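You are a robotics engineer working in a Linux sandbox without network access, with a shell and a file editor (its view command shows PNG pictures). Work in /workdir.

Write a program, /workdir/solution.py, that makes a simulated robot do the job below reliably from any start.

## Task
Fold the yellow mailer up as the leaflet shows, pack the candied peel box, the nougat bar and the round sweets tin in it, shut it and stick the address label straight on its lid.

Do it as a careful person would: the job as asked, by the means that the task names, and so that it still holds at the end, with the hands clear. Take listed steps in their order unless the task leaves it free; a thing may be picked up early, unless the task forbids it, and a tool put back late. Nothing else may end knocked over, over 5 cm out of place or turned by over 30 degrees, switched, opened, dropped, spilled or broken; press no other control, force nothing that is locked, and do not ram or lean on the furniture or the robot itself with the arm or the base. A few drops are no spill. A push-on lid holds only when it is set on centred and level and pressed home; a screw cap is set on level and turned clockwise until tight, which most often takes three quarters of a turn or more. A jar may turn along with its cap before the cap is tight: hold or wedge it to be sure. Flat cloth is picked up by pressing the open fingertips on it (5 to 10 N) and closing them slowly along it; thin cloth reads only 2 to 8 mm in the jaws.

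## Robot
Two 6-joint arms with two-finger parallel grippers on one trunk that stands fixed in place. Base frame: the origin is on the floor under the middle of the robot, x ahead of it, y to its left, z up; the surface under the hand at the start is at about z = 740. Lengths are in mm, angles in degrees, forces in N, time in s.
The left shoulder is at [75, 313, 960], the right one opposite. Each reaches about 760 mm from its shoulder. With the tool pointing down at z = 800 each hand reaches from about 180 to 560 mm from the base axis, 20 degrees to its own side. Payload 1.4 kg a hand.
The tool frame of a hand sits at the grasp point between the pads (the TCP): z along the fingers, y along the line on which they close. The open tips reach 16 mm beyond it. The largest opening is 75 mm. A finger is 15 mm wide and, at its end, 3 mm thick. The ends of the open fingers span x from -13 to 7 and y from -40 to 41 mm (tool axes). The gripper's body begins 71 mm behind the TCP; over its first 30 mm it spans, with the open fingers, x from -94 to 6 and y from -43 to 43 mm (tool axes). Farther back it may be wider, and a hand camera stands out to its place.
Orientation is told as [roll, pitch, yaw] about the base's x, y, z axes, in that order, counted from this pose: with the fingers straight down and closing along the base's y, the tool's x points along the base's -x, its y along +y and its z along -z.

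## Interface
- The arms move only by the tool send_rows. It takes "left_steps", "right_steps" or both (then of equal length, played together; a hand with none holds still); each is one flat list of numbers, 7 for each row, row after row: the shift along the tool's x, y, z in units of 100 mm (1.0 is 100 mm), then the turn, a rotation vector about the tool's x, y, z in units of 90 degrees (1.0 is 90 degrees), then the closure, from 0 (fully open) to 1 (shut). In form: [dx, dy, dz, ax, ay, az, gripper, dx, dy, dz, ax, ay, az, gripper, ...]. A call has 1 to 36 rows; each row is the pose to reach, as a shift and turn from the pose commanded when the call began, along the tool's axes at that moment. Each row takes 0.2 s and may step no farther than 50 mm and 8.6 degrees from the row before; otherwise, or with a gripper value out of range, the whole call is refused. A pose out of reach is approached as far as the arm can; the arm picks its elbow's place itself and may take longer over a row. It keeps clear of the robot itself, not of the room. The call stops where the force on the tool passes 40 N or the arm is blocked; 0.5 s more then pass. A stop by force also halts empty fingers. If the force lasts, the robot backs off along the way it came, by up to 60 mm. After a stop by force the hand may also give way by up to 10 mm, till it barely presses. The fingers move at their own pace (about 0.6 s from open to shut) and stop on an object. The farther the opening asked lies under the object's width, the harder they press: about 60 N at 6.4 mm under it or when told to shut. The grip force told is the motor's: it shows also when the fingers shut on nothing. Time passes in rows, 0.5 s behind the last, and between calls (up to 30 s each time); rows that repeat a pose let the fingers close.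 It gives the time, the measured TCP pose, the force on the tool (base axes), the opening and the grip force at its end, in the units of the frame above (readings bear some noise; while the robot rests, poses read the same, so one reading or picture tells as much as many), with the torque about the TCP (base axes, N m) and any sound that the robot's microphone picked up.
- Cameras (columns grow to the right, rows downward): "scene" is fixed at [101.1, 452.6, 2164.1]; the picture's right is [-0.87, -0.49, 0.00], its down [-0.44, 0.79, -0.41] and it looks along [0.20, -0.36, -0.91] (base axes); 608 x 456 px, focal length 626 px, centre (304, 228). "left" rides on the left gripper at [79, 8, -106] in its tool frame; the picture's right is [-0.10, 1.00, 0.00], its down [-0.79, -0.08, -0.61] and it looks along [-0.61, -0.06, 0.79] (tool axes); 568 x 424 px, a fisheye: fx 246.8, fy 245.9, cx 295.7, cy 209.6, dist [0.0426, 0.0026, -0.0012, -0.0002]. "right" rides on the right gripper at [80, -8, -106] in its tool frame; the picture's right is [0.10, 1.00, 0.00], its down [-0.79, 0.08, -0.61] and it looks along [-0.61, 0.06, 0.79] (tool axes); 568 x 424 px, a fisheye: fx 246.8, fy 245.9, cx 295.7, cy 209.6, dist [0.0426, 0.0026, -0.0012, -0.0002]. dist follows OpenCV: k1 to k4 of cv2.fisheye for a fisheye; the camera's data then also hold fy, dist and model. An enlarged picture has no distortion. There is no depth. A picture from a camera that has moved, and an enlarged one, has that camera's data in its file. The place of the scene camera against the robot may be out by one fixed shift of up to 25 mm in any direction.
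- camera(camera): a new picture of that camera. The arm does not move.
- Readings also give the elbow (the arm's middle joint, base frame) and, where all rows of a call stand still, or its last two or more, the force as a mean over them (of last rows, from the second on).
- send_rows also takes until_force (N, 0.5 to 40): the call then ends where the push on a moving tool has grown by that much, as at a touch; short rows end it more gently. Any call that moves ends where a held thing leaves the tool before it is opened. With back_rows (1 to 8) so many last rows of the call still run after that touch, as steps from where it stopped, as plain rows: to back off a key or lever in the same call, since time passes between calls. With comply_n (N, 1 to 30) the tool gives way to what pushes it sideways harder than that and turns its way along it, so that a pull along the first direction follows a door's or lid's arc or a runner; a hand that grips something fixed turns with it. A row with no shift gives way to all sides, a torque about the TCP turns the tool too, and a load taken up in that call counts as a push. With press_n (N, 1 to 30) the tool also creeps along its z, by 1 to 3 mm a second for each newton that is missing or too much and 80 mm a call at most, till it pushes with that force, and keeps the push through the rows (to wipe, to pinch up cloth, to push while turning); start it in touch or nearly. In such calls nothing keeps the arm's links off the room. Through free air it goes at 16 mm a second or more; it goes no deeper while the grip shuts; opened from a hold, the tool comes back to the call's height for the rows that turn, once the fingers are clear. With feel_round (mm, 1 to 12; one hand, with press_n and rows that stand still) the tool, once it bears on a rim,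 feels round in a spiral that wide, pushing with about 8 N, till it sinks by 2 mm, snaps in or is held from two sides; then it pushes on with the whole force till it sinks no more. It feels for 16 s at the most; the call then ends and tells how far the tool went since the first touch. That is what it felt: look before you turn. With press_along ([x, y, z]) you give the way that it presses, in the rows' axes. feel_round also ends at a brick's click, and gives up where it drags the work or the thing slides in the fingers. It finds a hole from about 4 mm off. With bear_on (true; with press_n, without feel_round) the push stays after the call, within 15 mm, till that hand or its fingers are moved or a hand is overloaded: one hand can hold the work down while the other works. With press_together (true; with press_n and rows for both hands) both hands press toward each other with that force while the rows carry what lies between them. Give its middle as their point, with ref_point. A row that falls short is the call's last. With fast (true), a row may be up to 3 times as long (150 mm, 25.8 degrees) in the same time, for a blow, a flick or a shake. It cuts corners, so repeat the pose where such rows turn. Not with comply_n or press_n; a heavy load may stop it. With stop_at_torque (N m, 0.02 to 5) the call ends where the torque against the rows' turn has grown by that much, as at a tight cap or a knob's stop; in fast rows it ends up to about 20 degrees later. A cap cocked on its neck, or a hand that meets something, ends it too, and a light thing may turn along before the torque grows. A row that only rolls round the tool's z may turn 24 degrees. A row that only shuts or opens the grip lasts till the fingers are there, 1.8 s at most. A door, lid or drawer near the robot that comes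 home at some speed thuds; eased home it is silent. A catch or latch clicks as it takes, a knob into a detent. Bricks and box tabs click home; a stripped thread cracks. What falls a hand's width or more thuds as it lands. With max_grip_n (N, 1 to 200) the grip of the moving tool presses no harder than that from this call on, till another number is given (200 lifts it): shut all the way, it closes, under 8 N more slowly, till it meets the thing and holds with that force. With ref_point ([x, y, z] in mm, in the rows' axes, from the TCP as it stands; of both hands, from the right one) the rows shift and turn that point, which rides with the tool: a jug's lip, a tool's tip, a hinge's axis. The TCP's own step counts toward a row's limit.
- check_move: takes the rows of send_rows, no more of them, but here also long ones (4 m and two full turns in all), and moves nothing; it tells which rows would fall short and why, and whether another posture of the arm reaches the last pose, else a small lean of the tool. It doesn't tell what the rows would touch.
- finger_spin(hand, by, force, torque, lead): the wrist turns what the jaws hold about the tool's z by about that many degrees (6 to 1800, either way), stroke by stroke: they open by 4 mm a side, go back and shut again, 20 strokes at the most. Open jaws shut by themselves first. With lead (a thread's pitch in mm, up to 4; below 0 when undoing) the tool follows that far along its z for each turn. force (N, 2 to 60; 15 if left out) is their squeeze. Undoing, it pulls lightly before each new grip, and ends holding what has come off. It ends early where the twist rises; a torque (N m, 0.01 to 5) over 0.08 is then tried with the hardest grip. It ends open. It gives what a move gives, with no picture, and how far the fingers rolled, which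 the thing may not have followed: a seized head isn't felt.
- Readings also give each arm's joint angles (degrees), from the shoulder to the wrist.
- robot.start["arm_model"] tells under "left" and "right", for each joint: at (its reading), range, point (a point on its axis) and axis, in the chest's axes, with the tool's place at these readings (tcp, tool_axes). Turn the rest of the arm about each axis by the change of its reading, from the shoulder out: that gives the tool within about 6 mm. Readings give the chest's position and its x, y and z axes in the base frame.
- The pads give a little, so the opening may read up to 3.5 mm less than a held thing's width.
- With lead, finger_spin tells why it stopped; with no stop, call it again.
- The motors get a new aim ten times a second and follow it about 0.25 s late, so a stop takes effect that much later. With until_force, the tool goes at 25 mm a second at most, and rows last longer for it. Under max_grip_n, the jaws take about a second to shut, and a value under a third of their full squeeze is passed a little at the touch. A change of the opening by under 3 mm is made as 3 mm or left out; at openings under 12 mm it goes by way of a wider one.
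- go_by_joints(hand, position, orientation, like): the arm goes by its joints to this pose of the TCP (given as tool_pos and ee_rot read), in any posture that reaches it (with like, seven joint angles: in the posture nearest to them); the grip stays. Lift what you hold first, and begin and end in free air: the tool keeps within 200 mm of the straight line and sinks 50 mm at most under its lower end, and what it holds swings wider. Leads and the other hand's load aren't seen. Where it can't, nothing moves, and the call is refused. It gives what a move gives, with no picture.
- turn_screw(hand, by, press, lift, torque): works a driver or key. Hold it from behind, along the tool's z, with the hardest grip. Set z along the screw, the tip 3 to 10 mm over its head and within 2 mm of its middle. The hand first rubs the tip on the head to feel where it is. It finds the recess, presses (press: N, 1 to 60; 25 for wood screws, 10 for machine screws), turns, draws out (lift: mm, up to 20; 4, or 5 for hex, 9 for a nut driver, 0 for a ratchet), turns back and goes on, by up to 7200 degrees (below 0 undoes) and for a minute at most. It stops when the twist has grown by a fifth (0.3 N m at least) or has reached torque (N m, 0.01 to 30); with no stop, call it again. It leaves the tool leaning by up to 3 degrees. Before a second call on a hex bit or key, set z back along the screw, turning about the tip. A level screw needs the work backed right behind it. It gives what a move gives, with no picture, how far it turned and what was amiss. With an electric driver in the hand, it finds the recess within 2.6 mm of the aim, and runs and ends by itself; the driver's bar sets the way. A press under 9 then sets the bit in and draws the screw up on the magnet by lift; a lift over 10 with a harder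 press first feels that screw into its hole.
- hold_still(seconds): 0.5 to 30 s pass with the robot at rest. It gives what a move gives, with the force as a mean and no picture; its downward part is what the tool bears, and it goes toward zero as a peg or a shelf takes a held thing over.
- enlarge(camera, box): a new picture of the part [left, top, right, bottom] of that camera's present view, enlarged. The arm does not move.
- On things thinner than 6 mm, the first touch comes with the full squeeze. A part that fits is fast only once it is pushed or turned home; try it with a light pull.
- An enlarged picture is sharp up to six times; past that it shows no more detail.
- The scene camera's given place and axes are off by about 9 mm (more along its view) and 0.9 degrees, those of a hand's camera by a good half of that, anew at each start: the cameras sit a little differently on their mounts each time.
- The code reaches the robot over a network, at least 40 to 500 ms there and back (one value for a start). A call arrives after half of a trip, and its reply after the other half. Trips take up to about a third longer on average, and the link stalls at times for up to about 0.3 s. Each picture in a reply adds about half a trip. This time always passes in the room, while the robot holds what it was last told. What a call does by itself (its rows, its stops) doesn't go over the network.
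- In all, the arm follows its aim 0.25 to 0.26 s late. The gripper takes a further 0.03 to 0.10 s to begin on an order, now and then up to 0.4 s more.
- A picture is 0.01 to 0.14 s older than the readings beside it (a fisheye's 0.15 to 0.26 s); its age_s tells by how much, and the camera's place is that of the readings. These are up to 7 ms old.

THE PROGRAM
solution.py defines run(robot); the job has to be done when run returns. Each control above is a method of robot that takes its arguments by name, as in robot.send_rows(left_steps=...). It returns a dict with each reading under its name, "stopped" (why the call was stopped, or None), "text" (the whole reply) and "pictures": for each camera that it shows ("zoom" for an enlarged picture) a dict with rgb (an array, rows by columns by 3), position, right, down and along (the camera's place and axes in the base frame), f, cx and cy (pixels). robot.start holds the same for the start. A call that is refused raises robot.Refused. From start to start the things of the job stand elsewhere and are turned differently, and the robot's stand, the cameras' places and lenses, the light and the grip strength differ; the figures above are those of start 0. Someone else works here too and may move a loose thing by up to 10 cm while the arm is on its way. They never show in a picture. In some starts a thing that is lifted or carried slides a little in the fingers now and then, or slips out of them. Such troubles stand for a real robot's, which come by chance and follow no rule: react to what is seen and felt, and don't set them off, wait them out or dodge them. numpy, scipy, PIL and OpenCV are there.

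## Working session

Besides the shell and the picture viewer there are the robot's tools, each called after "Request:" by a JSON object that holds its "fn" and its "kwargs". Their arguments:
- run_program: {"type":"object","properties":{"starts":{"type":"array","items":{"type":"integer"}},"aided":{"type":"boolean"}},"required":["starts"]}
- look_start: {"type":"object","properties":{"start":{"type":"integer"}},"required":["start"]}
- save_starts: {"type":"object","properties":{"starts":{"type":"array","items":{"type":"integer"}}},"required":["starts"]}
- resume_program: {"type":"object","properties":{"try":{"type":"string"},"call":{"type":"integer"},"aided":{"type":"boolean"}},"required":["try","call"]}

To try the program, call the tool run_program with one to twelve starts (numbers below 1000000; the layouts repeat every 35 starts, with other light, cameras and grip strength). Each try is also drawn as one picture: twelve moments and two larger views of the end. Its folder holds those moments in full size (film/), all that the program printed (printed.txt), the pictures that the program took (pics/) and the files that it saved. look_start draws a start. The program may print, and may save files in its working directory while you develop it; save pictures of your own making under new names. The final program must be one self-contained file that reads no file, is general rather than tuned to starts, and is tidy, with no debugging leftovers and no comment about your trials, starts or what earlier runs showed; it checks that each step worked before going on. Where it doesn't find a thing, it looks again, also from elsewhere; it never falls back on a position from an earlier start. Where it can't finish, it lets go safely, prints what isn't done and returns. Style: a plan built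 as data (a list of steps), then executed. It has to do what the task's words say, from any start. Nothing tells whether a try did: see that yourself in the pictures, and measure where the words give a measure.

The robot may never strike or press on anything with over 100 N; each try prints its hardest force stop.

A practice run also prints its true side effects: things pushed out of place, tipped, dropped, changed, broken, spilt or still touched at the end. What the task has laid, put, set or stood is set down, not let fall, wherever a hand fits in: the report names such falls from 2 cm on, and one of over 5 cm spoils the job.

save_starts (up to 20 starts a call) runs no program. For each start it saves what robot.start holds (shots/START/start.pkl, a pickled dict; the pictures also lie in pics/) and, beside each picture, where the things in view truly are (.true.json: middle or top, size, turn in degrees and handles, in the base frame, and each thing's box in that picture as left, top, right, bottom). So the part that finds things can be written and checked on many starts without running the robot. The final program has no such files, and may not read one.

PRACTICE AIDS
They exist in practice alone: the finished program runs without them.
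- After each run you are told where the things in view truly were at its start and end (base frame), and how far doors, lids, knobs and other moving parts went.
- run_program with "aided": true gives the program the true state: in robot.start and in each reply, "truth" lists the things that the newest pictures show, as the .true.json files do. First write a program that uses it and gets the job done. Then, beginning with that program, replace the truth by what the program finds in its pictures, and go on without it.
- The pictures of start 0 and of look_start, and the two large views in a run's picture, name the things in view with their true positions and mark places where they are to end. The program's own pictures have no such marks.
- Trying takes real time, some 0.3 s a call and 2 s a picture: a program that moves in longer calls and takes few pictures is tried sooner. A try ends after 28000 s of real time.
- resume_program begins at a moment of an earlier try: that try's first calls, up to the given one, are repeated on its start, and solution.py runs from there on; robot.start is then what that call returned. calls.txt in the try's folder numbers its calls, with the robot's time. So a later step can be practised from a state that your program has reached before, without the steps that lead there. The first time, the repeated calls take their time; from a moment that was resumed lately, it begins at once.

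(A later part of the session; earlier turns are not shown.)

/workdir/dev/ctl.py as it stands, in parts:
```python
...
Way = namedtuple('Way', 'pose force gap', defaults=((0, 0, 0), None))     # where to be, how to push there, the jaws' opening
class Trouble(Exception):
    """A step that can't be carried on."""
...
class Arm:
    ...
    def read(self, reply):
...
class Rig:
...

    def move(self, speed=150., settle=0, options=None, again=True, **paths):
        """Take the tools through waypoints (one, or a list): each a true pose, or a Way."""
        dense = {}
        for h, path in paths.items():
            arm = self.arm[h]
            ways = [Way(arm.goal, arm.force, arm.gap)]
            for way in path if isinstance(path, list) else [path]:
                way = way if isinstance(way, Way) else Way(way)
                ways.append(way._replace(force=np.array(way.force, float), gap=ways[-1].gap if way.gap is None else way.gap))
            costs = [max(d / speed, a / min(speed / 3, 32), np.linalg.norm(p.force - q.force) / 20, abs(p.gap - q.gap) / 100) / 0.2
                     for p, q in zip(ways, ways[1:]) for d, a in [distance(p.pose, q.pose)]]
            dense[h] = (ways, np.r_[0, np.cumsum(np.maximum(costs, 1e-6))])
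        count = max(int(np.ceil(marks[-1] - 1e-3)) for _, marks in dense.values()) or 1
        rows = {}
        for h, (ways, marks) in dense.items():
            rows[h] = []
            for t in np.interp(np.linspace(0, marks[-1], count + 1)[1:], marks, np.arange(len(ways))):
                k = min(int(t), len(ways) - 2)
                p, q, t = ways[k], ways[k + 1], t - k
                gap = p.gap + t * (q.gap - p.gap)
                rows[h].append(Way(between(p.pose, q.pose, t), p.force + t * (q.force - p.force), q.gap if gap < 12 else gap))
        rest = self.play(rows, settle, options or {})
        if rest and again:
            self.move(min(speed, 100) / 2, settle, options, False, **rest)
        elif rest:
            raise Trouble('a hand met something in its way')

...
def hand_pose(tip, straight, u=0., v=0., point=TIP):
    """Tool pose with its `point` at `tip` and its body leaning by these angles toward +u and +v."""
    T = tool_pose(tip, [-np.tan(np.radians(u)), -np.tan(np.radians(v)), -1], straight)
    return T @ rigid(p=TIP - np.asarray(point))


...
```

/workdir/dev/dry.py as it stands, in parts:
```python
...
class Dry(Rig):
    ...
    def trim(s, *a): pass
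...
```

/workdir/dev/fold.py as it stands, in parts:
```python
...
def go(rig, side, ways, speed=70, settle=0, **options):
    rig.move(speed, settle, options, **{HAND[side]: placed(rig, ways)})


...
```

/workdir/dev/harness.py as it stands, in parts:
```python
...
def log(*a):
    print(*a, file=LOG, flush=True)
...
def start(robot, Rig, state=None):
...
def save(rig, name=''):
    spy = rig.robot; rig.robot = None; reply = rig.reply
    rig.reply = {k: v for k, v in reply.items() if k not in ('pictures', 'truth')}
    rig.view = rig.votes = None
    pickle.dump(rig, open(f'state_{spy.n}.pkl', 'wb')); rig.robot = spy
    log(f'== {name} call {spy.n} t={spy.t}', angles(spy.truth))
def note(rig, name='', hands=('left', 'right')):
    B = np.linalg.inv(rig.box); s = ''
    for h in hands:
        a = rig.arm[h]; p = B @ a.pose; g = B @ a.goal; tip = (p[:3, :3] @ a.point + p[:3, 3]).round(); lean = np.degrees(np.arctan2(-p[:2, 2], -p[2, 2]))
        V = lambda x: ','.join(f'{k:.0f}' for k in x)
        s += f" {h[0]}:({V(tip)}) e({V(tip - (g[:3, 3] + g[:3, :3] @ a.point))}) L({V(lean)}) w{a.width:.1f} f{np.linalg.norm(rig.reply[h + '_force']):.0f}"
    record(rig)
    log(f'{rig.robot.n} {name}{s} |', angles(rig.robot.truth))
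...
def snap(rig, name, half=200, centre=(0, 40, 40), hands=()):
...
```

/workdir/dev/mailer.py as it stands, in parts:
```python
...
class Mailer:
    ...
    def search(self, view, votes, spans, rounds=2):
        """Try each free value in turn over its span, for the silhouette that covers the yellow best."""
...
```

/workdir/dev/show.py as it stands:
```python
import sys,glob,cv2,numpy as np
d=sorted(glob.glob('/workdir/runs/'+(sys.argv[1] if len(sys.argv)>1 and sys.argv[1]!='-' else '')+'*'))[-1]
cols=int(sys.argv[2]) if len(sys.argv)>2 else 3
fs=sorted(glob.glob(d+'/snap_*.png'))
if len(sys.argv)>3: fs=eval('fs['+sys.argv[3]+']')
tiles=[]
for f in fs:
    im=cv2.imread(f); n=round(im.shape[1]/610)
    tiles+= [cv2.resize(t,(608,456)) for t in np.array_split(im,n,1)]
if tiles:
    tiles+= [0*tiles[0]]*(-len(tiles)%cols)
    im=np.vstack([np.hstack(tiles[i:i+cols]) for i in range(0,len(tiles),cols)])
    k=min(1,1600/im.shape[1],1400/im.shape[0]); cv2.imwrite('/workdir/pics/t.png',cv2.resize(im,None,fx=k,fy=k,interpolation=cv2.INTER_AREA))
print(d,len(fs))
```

View /workdir/pics/t.png

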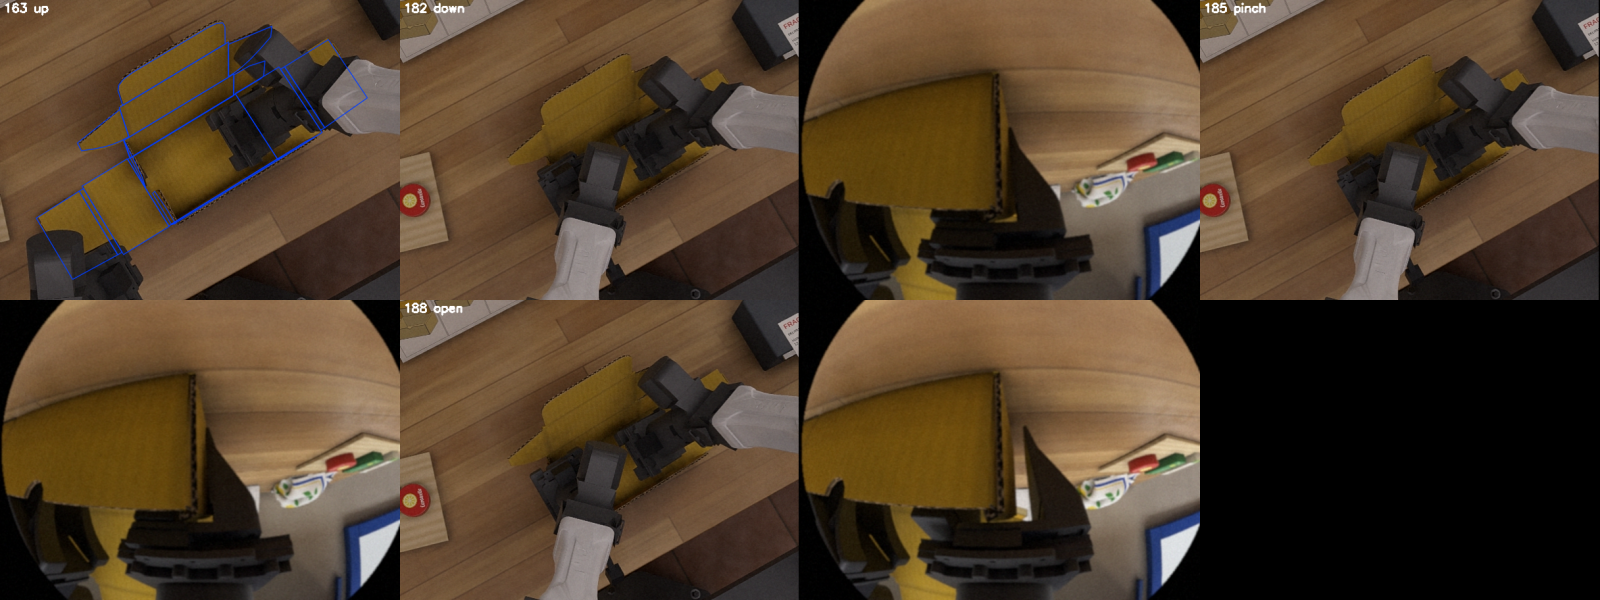

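```bash
cd /workdir
python3 - <<'E'
s=open('dev/ctl.py').read()
s=s.replace("""        if rest and again:
            self.move(min(speed, 100) / 2, settle, options, False, **rest)
        elif rest:
            raise Trouble('a hand met something in its way')""","""        if rest and again > 0:
            blocked = 'passed its limit' in self.why
            self.move(min(speed, 100) / 2 if blocked else speed, settle, options, again - (3 if blocked else 1), **rest)
        elif rest:
            raise Trouble('a hand met something in its way')""")
s=s.replace("options=None, again=True,","options=None, again=3,")
s=s.replace("""            row = re.search(r'row (\\d+).*passed its limit', self.reply['stopped'] or '')
            if holding:
                self.move(30, again=False, **holding)
""","""            why = self.reply['stopped'] or ''
            row = re.search(r'row (\\d+).*(passed its limit|left the tool)', why)
            if holding:
                self.move(30, again=0, **holding)
            self.why = why
""")
open('dev/ctl.py','w').write(s)
E
cat > solution.py <<'E'
import sys; sys.path.insert(0,'/workdir/dev')
from fold import *
from harness import *
def run(robot):
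    rig=start(robot,Rig,('036',185))
    try:
        L=lambda z,v=3,lean=-31,u=-83: hand_pose([u,v,z],[0,-1,0],0,lean)
        for f,g,side in ((22,13,0),(22,17,0),(28,17,0),(28,17,5),(28,21,9),(28,21,-5),(28,17,0)):
            go(rig,-1,[Way(L(12),(side,0,-f),g)],30,2,max_grip_n=200); note(rig,f'f{f} g{g} s{side}',['left'])
        go(rig,-1,[Way(L(12),(0,0,-26),0)],30,6,max_grip_n=20); note(rig,'pinch20',['left'])
        go(rig,-1,[Way(L(12),(0,0,-26),0)],30,6,max_grip_n=200); note(rig,'pinch',['left']); save(rig)
        go(rig,-1,[Way(L(24),(0,0,0),36)],30,4,max_grip_n=200); snap(rig,'open',200,hands=['left']); save(rig)
    except Exception:
        log(traceback.format_exc())
E
```

```text
(no output)
```

Request:
{"fn": "resume_program", "kwargs": {"try": "036_start14", "call": 185, "aided": true}}

```text
start 14: the program ran to its end; ended at 532 s after 14 calls; force stops 0; side effects: parcel is still touched; parcel left roll is still touched; picture: runs/037_start14/film.png
truly, at the start (base frame, mm): yellow mailer middle [435.0, -54.0, 741.0], turned -87.0 degrees; candied peel box middle [536.0, 330.0, 757.0], turned -19.0 degrees; yellow mailer inside top [439.0, -54.0, 743.0], turned -87.0 degrees; nougat bar middle [556.0, 408.0, 757.0], turned -12.0 degrees; round sweets tin middle [516.0, 253.0, 757.0], turned -15.0 degrees; address label middle [438.0, -421.0, 815.0], turned -90.0 degrees; yellow mailer right front ear middle [352.0, -168.0, 741.0], turned to -0.0 degrees (shut 90.0, open 0.0); yellow mailer front wall middle [345.0, -59.0, 741.0], turned to 0.0 degrees (shut 90.0, open 0.0); yellow mailer right outer wall middle [442.0, -179.0, 741.0], turned to -0.0 degrees (shut 90.0, open 0.0); yellow mailer right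 wall top middle [444.0, -219.0, 741.0], turned to 0.0 degrees (shut 90.0, open 0.0); yellow mailer left front ear middle [340.0, 50.0, 741.0], turned to -0.0 degrees (shut 90.0, open 0.0); yellow mailer right inner wall middle [446.0, -258.0, 741.0], turned to 0.0 degrees (shut 90.0, open 0.0); yellow mailer right back ear middle [530.0, -158.0, 741.0], turned to 0.0 degrees (shut 90.0, open 0.0); yellow mailer back wall middle [525.0, -49.0, 741.0], turned to -0.0 degrees (shut 90.0, open 0.0); yellow mailer left outer wall middle [428.0, 70.0, 741.0], turned to -0.0 degrees (shut 90.0, open 0.0); yellow mailer left wall top middle [426.0, 110.0, 741.0], turned to 0.0 degrees (shut 90.0, open 0.0)
truly, at the end (base frame, mm): yellow mailer middle [407.0, -55.0, 741.0], turned -87.0 degrees; candied peel box middle [536.0, 330.0, 757.0], turned -19.0 degrees; yellow mailer inside top [411.0, -55.0, 743.0], turned -87.0 degrees; nougat bar middle [556.0, 408.0, 757.0], turned -12.0 degrees; round sweets tin middle [516.0, 253.0, 757.0], turned -15.0 degrees; address label middle [438.0, -421.0, 815.0], turned -90.0 degrees; yellow mailer left inner wall middle [402.0, 26.0, 781.0], turned to 109.3 degrees (shut 90.0, open 0.0); yellow mailer left outer wall middle [402.0, 33.0, 778.0], turned to 89.8 degrees (shut 90.0, open 0.0); yellow mailer left front ear middle [367.0, 28.0, 779.0], turned to 89.5 degrees (shut 90.0, open 0.0); yellow mailer left back ear middle [437.0, 32.0, 780.0], turned to 89.5 degrees (shut 90.0, open 0.0); yellow mailer left wall top middle [402.0, 30.0, 816.0], turned to 69.5 degrees (shut 90.0, open 0.0); yellow mailer right outer wall middle [414.0, -180.0, 741.0], turned to 0.0 degrees (shut 90.0, open 0.0); yellow mailer right back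 ear middle [473.0, -160.0, 776.0], turned to -1.0 degrees (shut 90.0, open 0.0); yellow mailer right front ear middle [354.0, -167.0, 776.0], turned to -1.1 degrees (shut 90.0, open 0.0); yellow mailer back wall middle [466.0, -51.0, 778.0], turned to 81.6 degrees (shut 90.0, open 0.0); yellow mailer front wall middle [348.0, -58.0, 777.0], turned to 82.5 degrees (shut 90.0, open 0.0)
truly, parts that move: yellow mailer right front ear turns from 90 (shut) to 0 (open) degrees: -0 at the start, -1.2 to -0 on the way, -1.1 at the end; yellow mailer front wall turns from 90 (shut) to 0 (open) degrees: 0 at the start, 0 to 92.5 on the way, 82.5 at the end; yellow mailer right outer wall turns from 90 (shut) to 0 (open) degrees: -0 at the start, -0 to -0 on the way, 0 at the end; yellow mailer right wall top turns from 90 (shut) to 0 (open) degrees: 0 at the start, 0 to 0.5 on the way, 0.5 at the end; yellow mailer left front ear turns from 90 (shut) to 0 (open) degrees: -0 at the start, -0 to 99.8 on the way, 89.5 at the end; yellow mailer right inner wall turns from 90 (shut) to 0 (open) degrees: 0 at the start, 0 to 19.5 on the way, 19.5 at the end; yellow mailer right back ear turns from 90 (shut) to 0 (open) degrees: 0 at the start, -1 to 0 on the way, -1 at the end; yellow mailer back wall turns from 90 (shut) to 0 (open) degrees: -0 at the start, -0 to 87.3 on the way, 81.6 at the end
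```

```bash
cd /workdir; cat $(ls -d runs/* | tail -1)/log.txt
```

```text
186 f22 g13 s0 l:(-81,-0,11) e(2,-3,-1) L(-1,-30) w12.5 f26 | B=81 F=82 box=407,-55,-87,t0 lI=111 lO=90 lT=66 lbe=90 lfe=90
187 f22 g17 s0 l:(-78,1,16) e(5,-2,4) L(-1,-30) w16.4 f21 | B=81 F=82 box=407,-55,-87,t0 lI=105 lO=90 lT=69 lbe=89 lfe=89
188 f28 g17 s0 l:(-78,1,13) e(5,-2,1) L(-1,-30) w16.4 f26 | B=81 F=82 box=407,-55,-87,t0 lI=104 lO=90 lT=70 lbe=89 lfe=89
189 f28 g17 s5 l:(-78,2,16) e(5,-1,4) L(-1,-30) w16.8 f27 | B=81 F=82 box=407,-55,-87,t0 lI=102 lO=90 lT=71 lbe=89 lfe=89
190 f28 g21 s9 l:(-76,2,17) e(7,-1,5) L(-2,-31) w21.4 f26 | B=81 F=82 box=407,-55,-87,t0 lI=97 lO=89 lT=73 lbe=89 lfe=89
   !191 send_rows stopped in row 4 (left hand): the held thing left the tool; the commanded pose is now the measured one []
   !193 send_rows None ["left hand out of reach, approached as far as the arm can: row 8 (row 8: the arm would meet the robot's body; short by 33.0 mm and 7.0 degrees)"]
193 f28 g21 s-5 l:(-86,-10,0) e(0,0,-0) L(-0,-28) w20.3 f33 | B=81 F=82 box=407,-55,-87,t0 lI=94 lO=89 lT=77 lbe=89 lfe=89
   !194 send_rows None ["left hand out of reach, approached as far as the arm can: row 1 (row 1: the arm would meet the robot's body; short by 9.0 mm and 1.0 degrees)"]
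194 f28 g17 s0 l:(-86,-10,0) e(0,0,-0) L(-0,-28) w20.3 f33 | B=81 F=82 box=407,-55,-87,t0 lI=94 lO=89 lT=77 lbe=89 lfe=89
   !195 send_rows None ["left hand out of reach, approached as far as the arm can: row 1 (row 1: the arm would meet the robot's body; short by 8.0 mm and 1.0 degrees)"]
195 pinch20 l:(-86,-10,0) e(0,0,-0) L(-0,-28) w19.1 f35 | B=81 F=82 box=407,-55,-87,t0 lI=94 lO=89 lT=76 lbe=90 lfe=89
   !196 send_rows None ["left hand out of reach, approached as far as the arm can: row 1 (row 1: the arm would meet the robot's body; short by 7.0 mm and 1.0 degrees)"]
196 pinch l:(-91,-11,1) e(-0,-0,0) L(1,-27) w8.6 f33 | B=82 F=82 box=407,-55,-87,t0 lI=110 lO=90 lT=70 lbe=90 lfe=90
==  call 196 t=527.6 B=82 F=82 box=407,-55,-87,t0 lI=110 lO=90 lT=70 lbe=90 lfe=90
199 open l:(-81,-11,5) e(2,-14,-19) L(-1,-26) w35.1 f23 r:(48,4,3) e(-3,-1,2) L(36,-7) w29.6 f31 | B=82 F=82 box=407,-55,-87,t0 lI=109 lO=90 lT=70 lbe=90 lfe=90
==  call 199 t=530.3 B=82 F=82 box=407,-55,-87,t0 lI=109 lO=90 lT=70 lbe=90 lfe=90
```

```bash
cd /workdir
cat > solution.py <<'E'
import sys; sys.path.insert(0,'/workdir/dev')
from fold import *
from harness import *
def run(robot):
    rig=start(robot,Rig,('037',199))
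    try:
        L=lambda z,v=3,lean=-31,u=-83: hand_pose([u,v,z],[0,-1,0],0,lean)
        for z in (40,60,100):
            go(rig,-1,[L(z)],30,2); note(rig,f'z{z}',['left'])
        rig.trim('left')
        for t in rig.robot.truth: 
            if 'left' in t['name'] or t['name']=='yellow mailer': log({k:v for k,v in t.items() if k not in('box',)})
        T=hand_pose([-20,-12,110],[0,-1,0],-0,-12)
        go(rig,-1,[L(120),hand_pose([-60,-20,120],[0,-1,0],0,-25)],60,3)
        snap(rig,'free',150,hands=['left']); save(rig)
    except Exception:
        log(traceback.format_exc())
E
```

```text
(no output)
```

Request:
{"fn": "resume_program", "kwargs": {"try": "037_start14", "call": 199, "aided": true}}

```text
start 14: the program ran to its end; ended at 542 s after 6 calls; force stops 0; side effects: parcel is still touched; picture: runs/038_start14/film.png
truly, at the start (base frame, mm): yellow mailer middle [435.0, -54.0, 741.0], turned -87.0 degrees; candied peel box middle [536.0, 330.0, 757.0], turned -19.0 degrees; yellow mailer inside top [439.0, -54.0, 743.0], turned -87.0 degrees; nougat bar middle [556.0, 408.0, 757.0], turned -12.0 degrees; round sweets tin middle [516.0, 253.0, 757.0], turned -15.0 degrees; address label middle [438.0, -421.0, 815.0], turned -90.0 degrees; yellow mailer right front ear middle [352.0, -168.0, 741.0], turned to -0.0 degrees (shut 90.0, open 0.0); yellow mailer front wall middle [345.0, -59.0, 741.0], turned to 0.0 degrees (shut 90.0, open 0.0); yellow mailer right outer wall middle [442.0, -179.0, 741.0], turned to -0.0 degrees (shut 90.0, open 0.0); yellow mailer right wall top middle [444.0, -219.0, 741.0], turned to 0.0 degrees (shut 90.0, open 0.0); yellow mailer left front ear middle [340.0, 50.0, 741.0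], turned to -0.0 degrees (shut 90.0, open 0.0); yellow mailer right inner wall middle [446.0, -258.0, 741.0], turned to 0.0 degrees (shut 90.0, open 0.0); yellow mailer right back ear middle [530.0, -158.0, 741.0], turned to 0.0 degrees (shut 90.0, open 0.0); yellow mailer back wall middle [525.0, -49.0, 741.0], turned to -0.0 degrees (shut 90.0, open 0.0); yellow mailer left outer wall middle [428.0, 70.0, 741.0], turned to -0.0 degrees (shut 90.0, open 0.0); yellow mailer left wall top middle [426.0, 110.0, 741.0], turned to 0.0 degrees (shut 90.0, open 0.0)
truly, at the end (base frame, mm): yellow mailer middle [407.0, -54.0, 741.0], turned -87.0 degrees; candied peel box middle [536.0, 330.0, 757.0], turned -19.0 degrees; yellow mailer inside top [411.0, -54.0, 743.0], turned -87.0 degrees; nougat bar middle [556.0, 408.0, 757.0], turned -12.0 degrees; round sweets tin middle [516.0, 253.0, 757.0], turned -15.0 degrees; address label middle [438.0, -421.0, 815.0], turned -90.0 degrees; yellow mailer left inner wall middle [401.0, 46.0, 816.0], turned to 72.2 degrees (shut 90.0, open 0.0); yellow mailer left front ear middle [366.0, 30.0, 780.0], turned to 86.9 degrees (shut 90.0, open 0.0); yellow mailer right outer wall middle [414.0, -179.0, 742.0], turned to 0.1 degrees (shut 90.0, open 0.0); yellow mailer left wall top middle [399.0, 80.0, 802.0], turned to 39.7 degrees (shut 90.0, open 0.0); yellow mailer right back ear middle [473.0, -160.0, 776.0], turned to -1.0 degrees (shut 90.0, open 0.0); yellow mailer right front ear middle [353.0, -166.0, 776.0], turned to -1.1 degrees (shut 90.0, open 0.0); yellow mailer back wall middle [467.0, -51.0, 778.0], turned to 80.1 degrees (shut 90.0, open 0.0); yellow mailer front wall middle [347.0, -57.0, 777.0], turned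 to 80.9 degrees (shut 90.0, open 0.0); yellow mailer left outer wall middle [401.0, 57.0, 770.0], turned to 50.7 degrees (shut 90.0, open 0.0); yellow mailer left back ear middle [438.0, 35.0, 780.0], turned to 85.2 degrees (shut 90.0, open 0.0)
truly, parts that move: yellow mailer right front ear turns from 90 (shut) to 0 (open) degrees: -0 at the start, -1.1 to -0 on the way, -1.1 at the end; yellow mailer front wall turns from 90 (shut) to 0 (open) degrees: 0 at the start, 0 to 82.5 on the way, 80.9 at the end; yellow mailer right outer wall turns from 90 (shut) to 0 (open) degrees: -0 at the start, -0 to 0.5 on the way, 0.1 at the end; yellow mailer right wall top turns from 90 (shut) to 0 (open) degrees: 0 at the start, 0 to 0.5 on the way, 0.5 at the end; yellow mailer left front ear turns from 90 (shut) to 0 (open) degrees: -0 at the start, -0 to 89.8 on the way, 86.9 at the end; yellow mailer right inner wall turns from 90 (shut) to 0 (open) degrees: 0 at the start, 0 to 0 on the way, 0 at the end; yellow mailer right back ear turns from 90 (shut) to 0 (open) degrees: 0 at the start, -1 to 0 on the way, -1 at the end; yellow mailer back wall turns from 90 (shut) to 0 (open) degrees: -0 at the start, -0 to 81.6 on the way, 80.1 at the end
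```

```bash
cd /workdir; cat $(ls -d runs/* | tail -1)/log.txt; python3 dev/show.py - 2
```

```text
200 z40 l:(-86,-15,5) e(-3,-18,-35) L(1,-25) w35.1 f16 | B=82 F=82 box=407,-55,-87,t0 lI=109 lO=90 lT=70 lfe=90
201 z60 l:(-101,-27,6) e(-18,-30,-54) L(5,-22) w36.3 f10 | B=82 F=82 box=407,-55,-87,t0 lI=113 lO=90 lT=67 lfe=90
202 z100 l:(-103,-36,17) e(-20,-39,-83) L(7,-18) w36.3 f4 | B=82 F=81 box=406,-54,-86,t0 lI=114 lO=90 lT=66 lfe=90
{'name': 'yellow mailer', 'centre': [406.0, -54.0, 741.0], 'size': [176.0, 108.0, 3.0], 'yaw': -86.0, 'tilt': 0, 'foot_top_z': [740.0, 743.0]}
{'name': 'yellow mailer left front ear', 'centre': [365.0, 28.0, 780.0], 'handles': [[383.0, 29.0, 779.0]], 'moves': 'turns', 'axis': [0.16, 0.01, -0.99], 'pivot': [341.0, 26.0, 778.0], 'now': 89.6, 'shut_open': [90.0, 0.0]}
{'name': 'yellow mailer left outer wall', 'centre': [400.0, 34.0, 778.0], 'moves': 'turns', 'axis': [1.0, 0.07, 0.0], 'pivot': [400.0, 34.0, 741.0], 'now': 90.0, 'shut_open': [90.0, 0.0]}
{'name': 'yellow mailer left inner wall', 'centre': [401.0, 27.0, 781.0], 'handles': [[401.0, 27.0, 753.0]], 'moves': 'turns', 'axis': [1.0, 0.07, 0.0], 'pivot': [401.0, 27.0, 817.0], 'now': 113.7, 'shut_open': [90.0, 0.0]}
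{'name': 'yellow mailer left wall top', 'centre': [400.0, 30.0, 816.0], 'moves': 'turns', 'axis': [1.0, 0.07, 0.0], 'pivot': [400.0, 34.0, 815.0], 'now': 66.2, 'shut_open': [90.0, 0.0]}
205 free l:(-96,-44,95) e(-36,-24,-25) L(10,-17) w35.9 f3 r:(48,3,3) e(-3,-2,2) L(36,-7) w29.6 f30 | B=80 F=81 box=407,-54,-87,t0 lI=72 lO=51 lT=40 lbe=85 lfe=87
==  call 205 t=541.1 B=80 F=81 box=407,-54,-87,t0 lI=72 lO=51 lT=40 lbe=85 lfe=87
/workdir/runs/038_start14 1
```

View /workdir/pics/t.png

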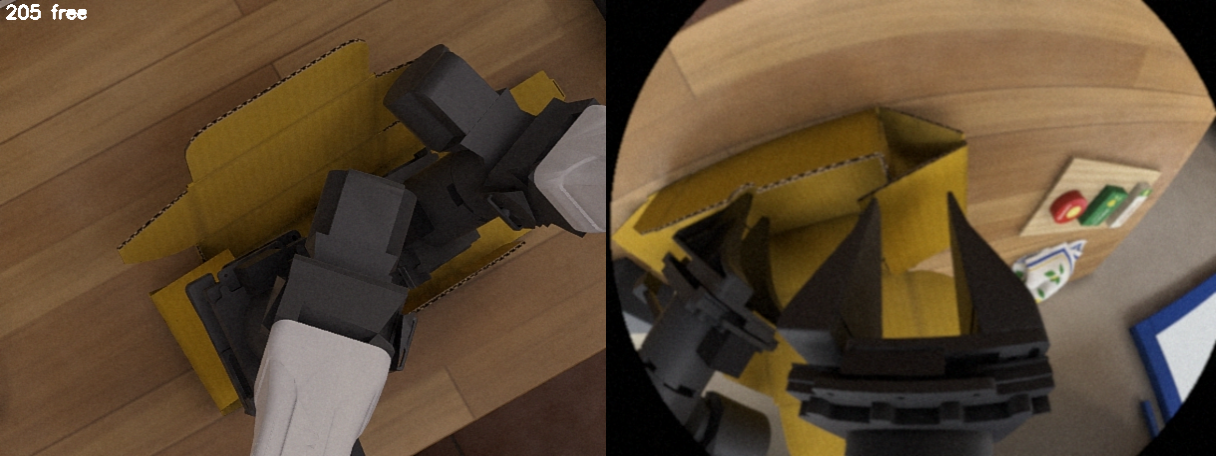

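```bash
cd /workdir && wc -l dev/*.py && cat solution.py
```

```text
   25 dev/base.py
  346 dev/ctl.py
   50 dev/dry.py
  247 dev/fold.py
   41 dev/geo.py
   85 dev/harness.py
   87 dev/kin.py
  154 dev/mailer.py
   77 dev/plan.py
   14 dev/show.py
    9 dev/stats.py
  154 dev/vis.py
 1289 total
import sys; sys.path.insert(0,'/workdir/dev')
from fold import *
from harness import *
def run(robot):
    rig=start(robot,Rig,('037',199))
    try:
        L=lambda z,v=3,lean=-31,u=-83: hand_pose([u,v,z],[0,-1,0],0,lean)
        for z in (40,60,100):
            go(rig,-1,[L(z)],30,2); note(rig,f'z{z}',['left'])
        rig.trim('left')
        for t in rig.robot.truth: 
            if 'left' in t['name'] or t['name']=='yellow mailer': log({k:v for k,v in t.items() if k not in('box',)})
        T=hand_pose([-20,-12,110],[0,-1,0],-0,-12)
        go(rig,-1,[L(120),hand_pose([-60,-20,120],[0,-1,0],0,-25)],60,3)
        snap(rig,'free',150,hands=['left']); save(rig)
    except Exception:
        log(traceback.format_exc())
```

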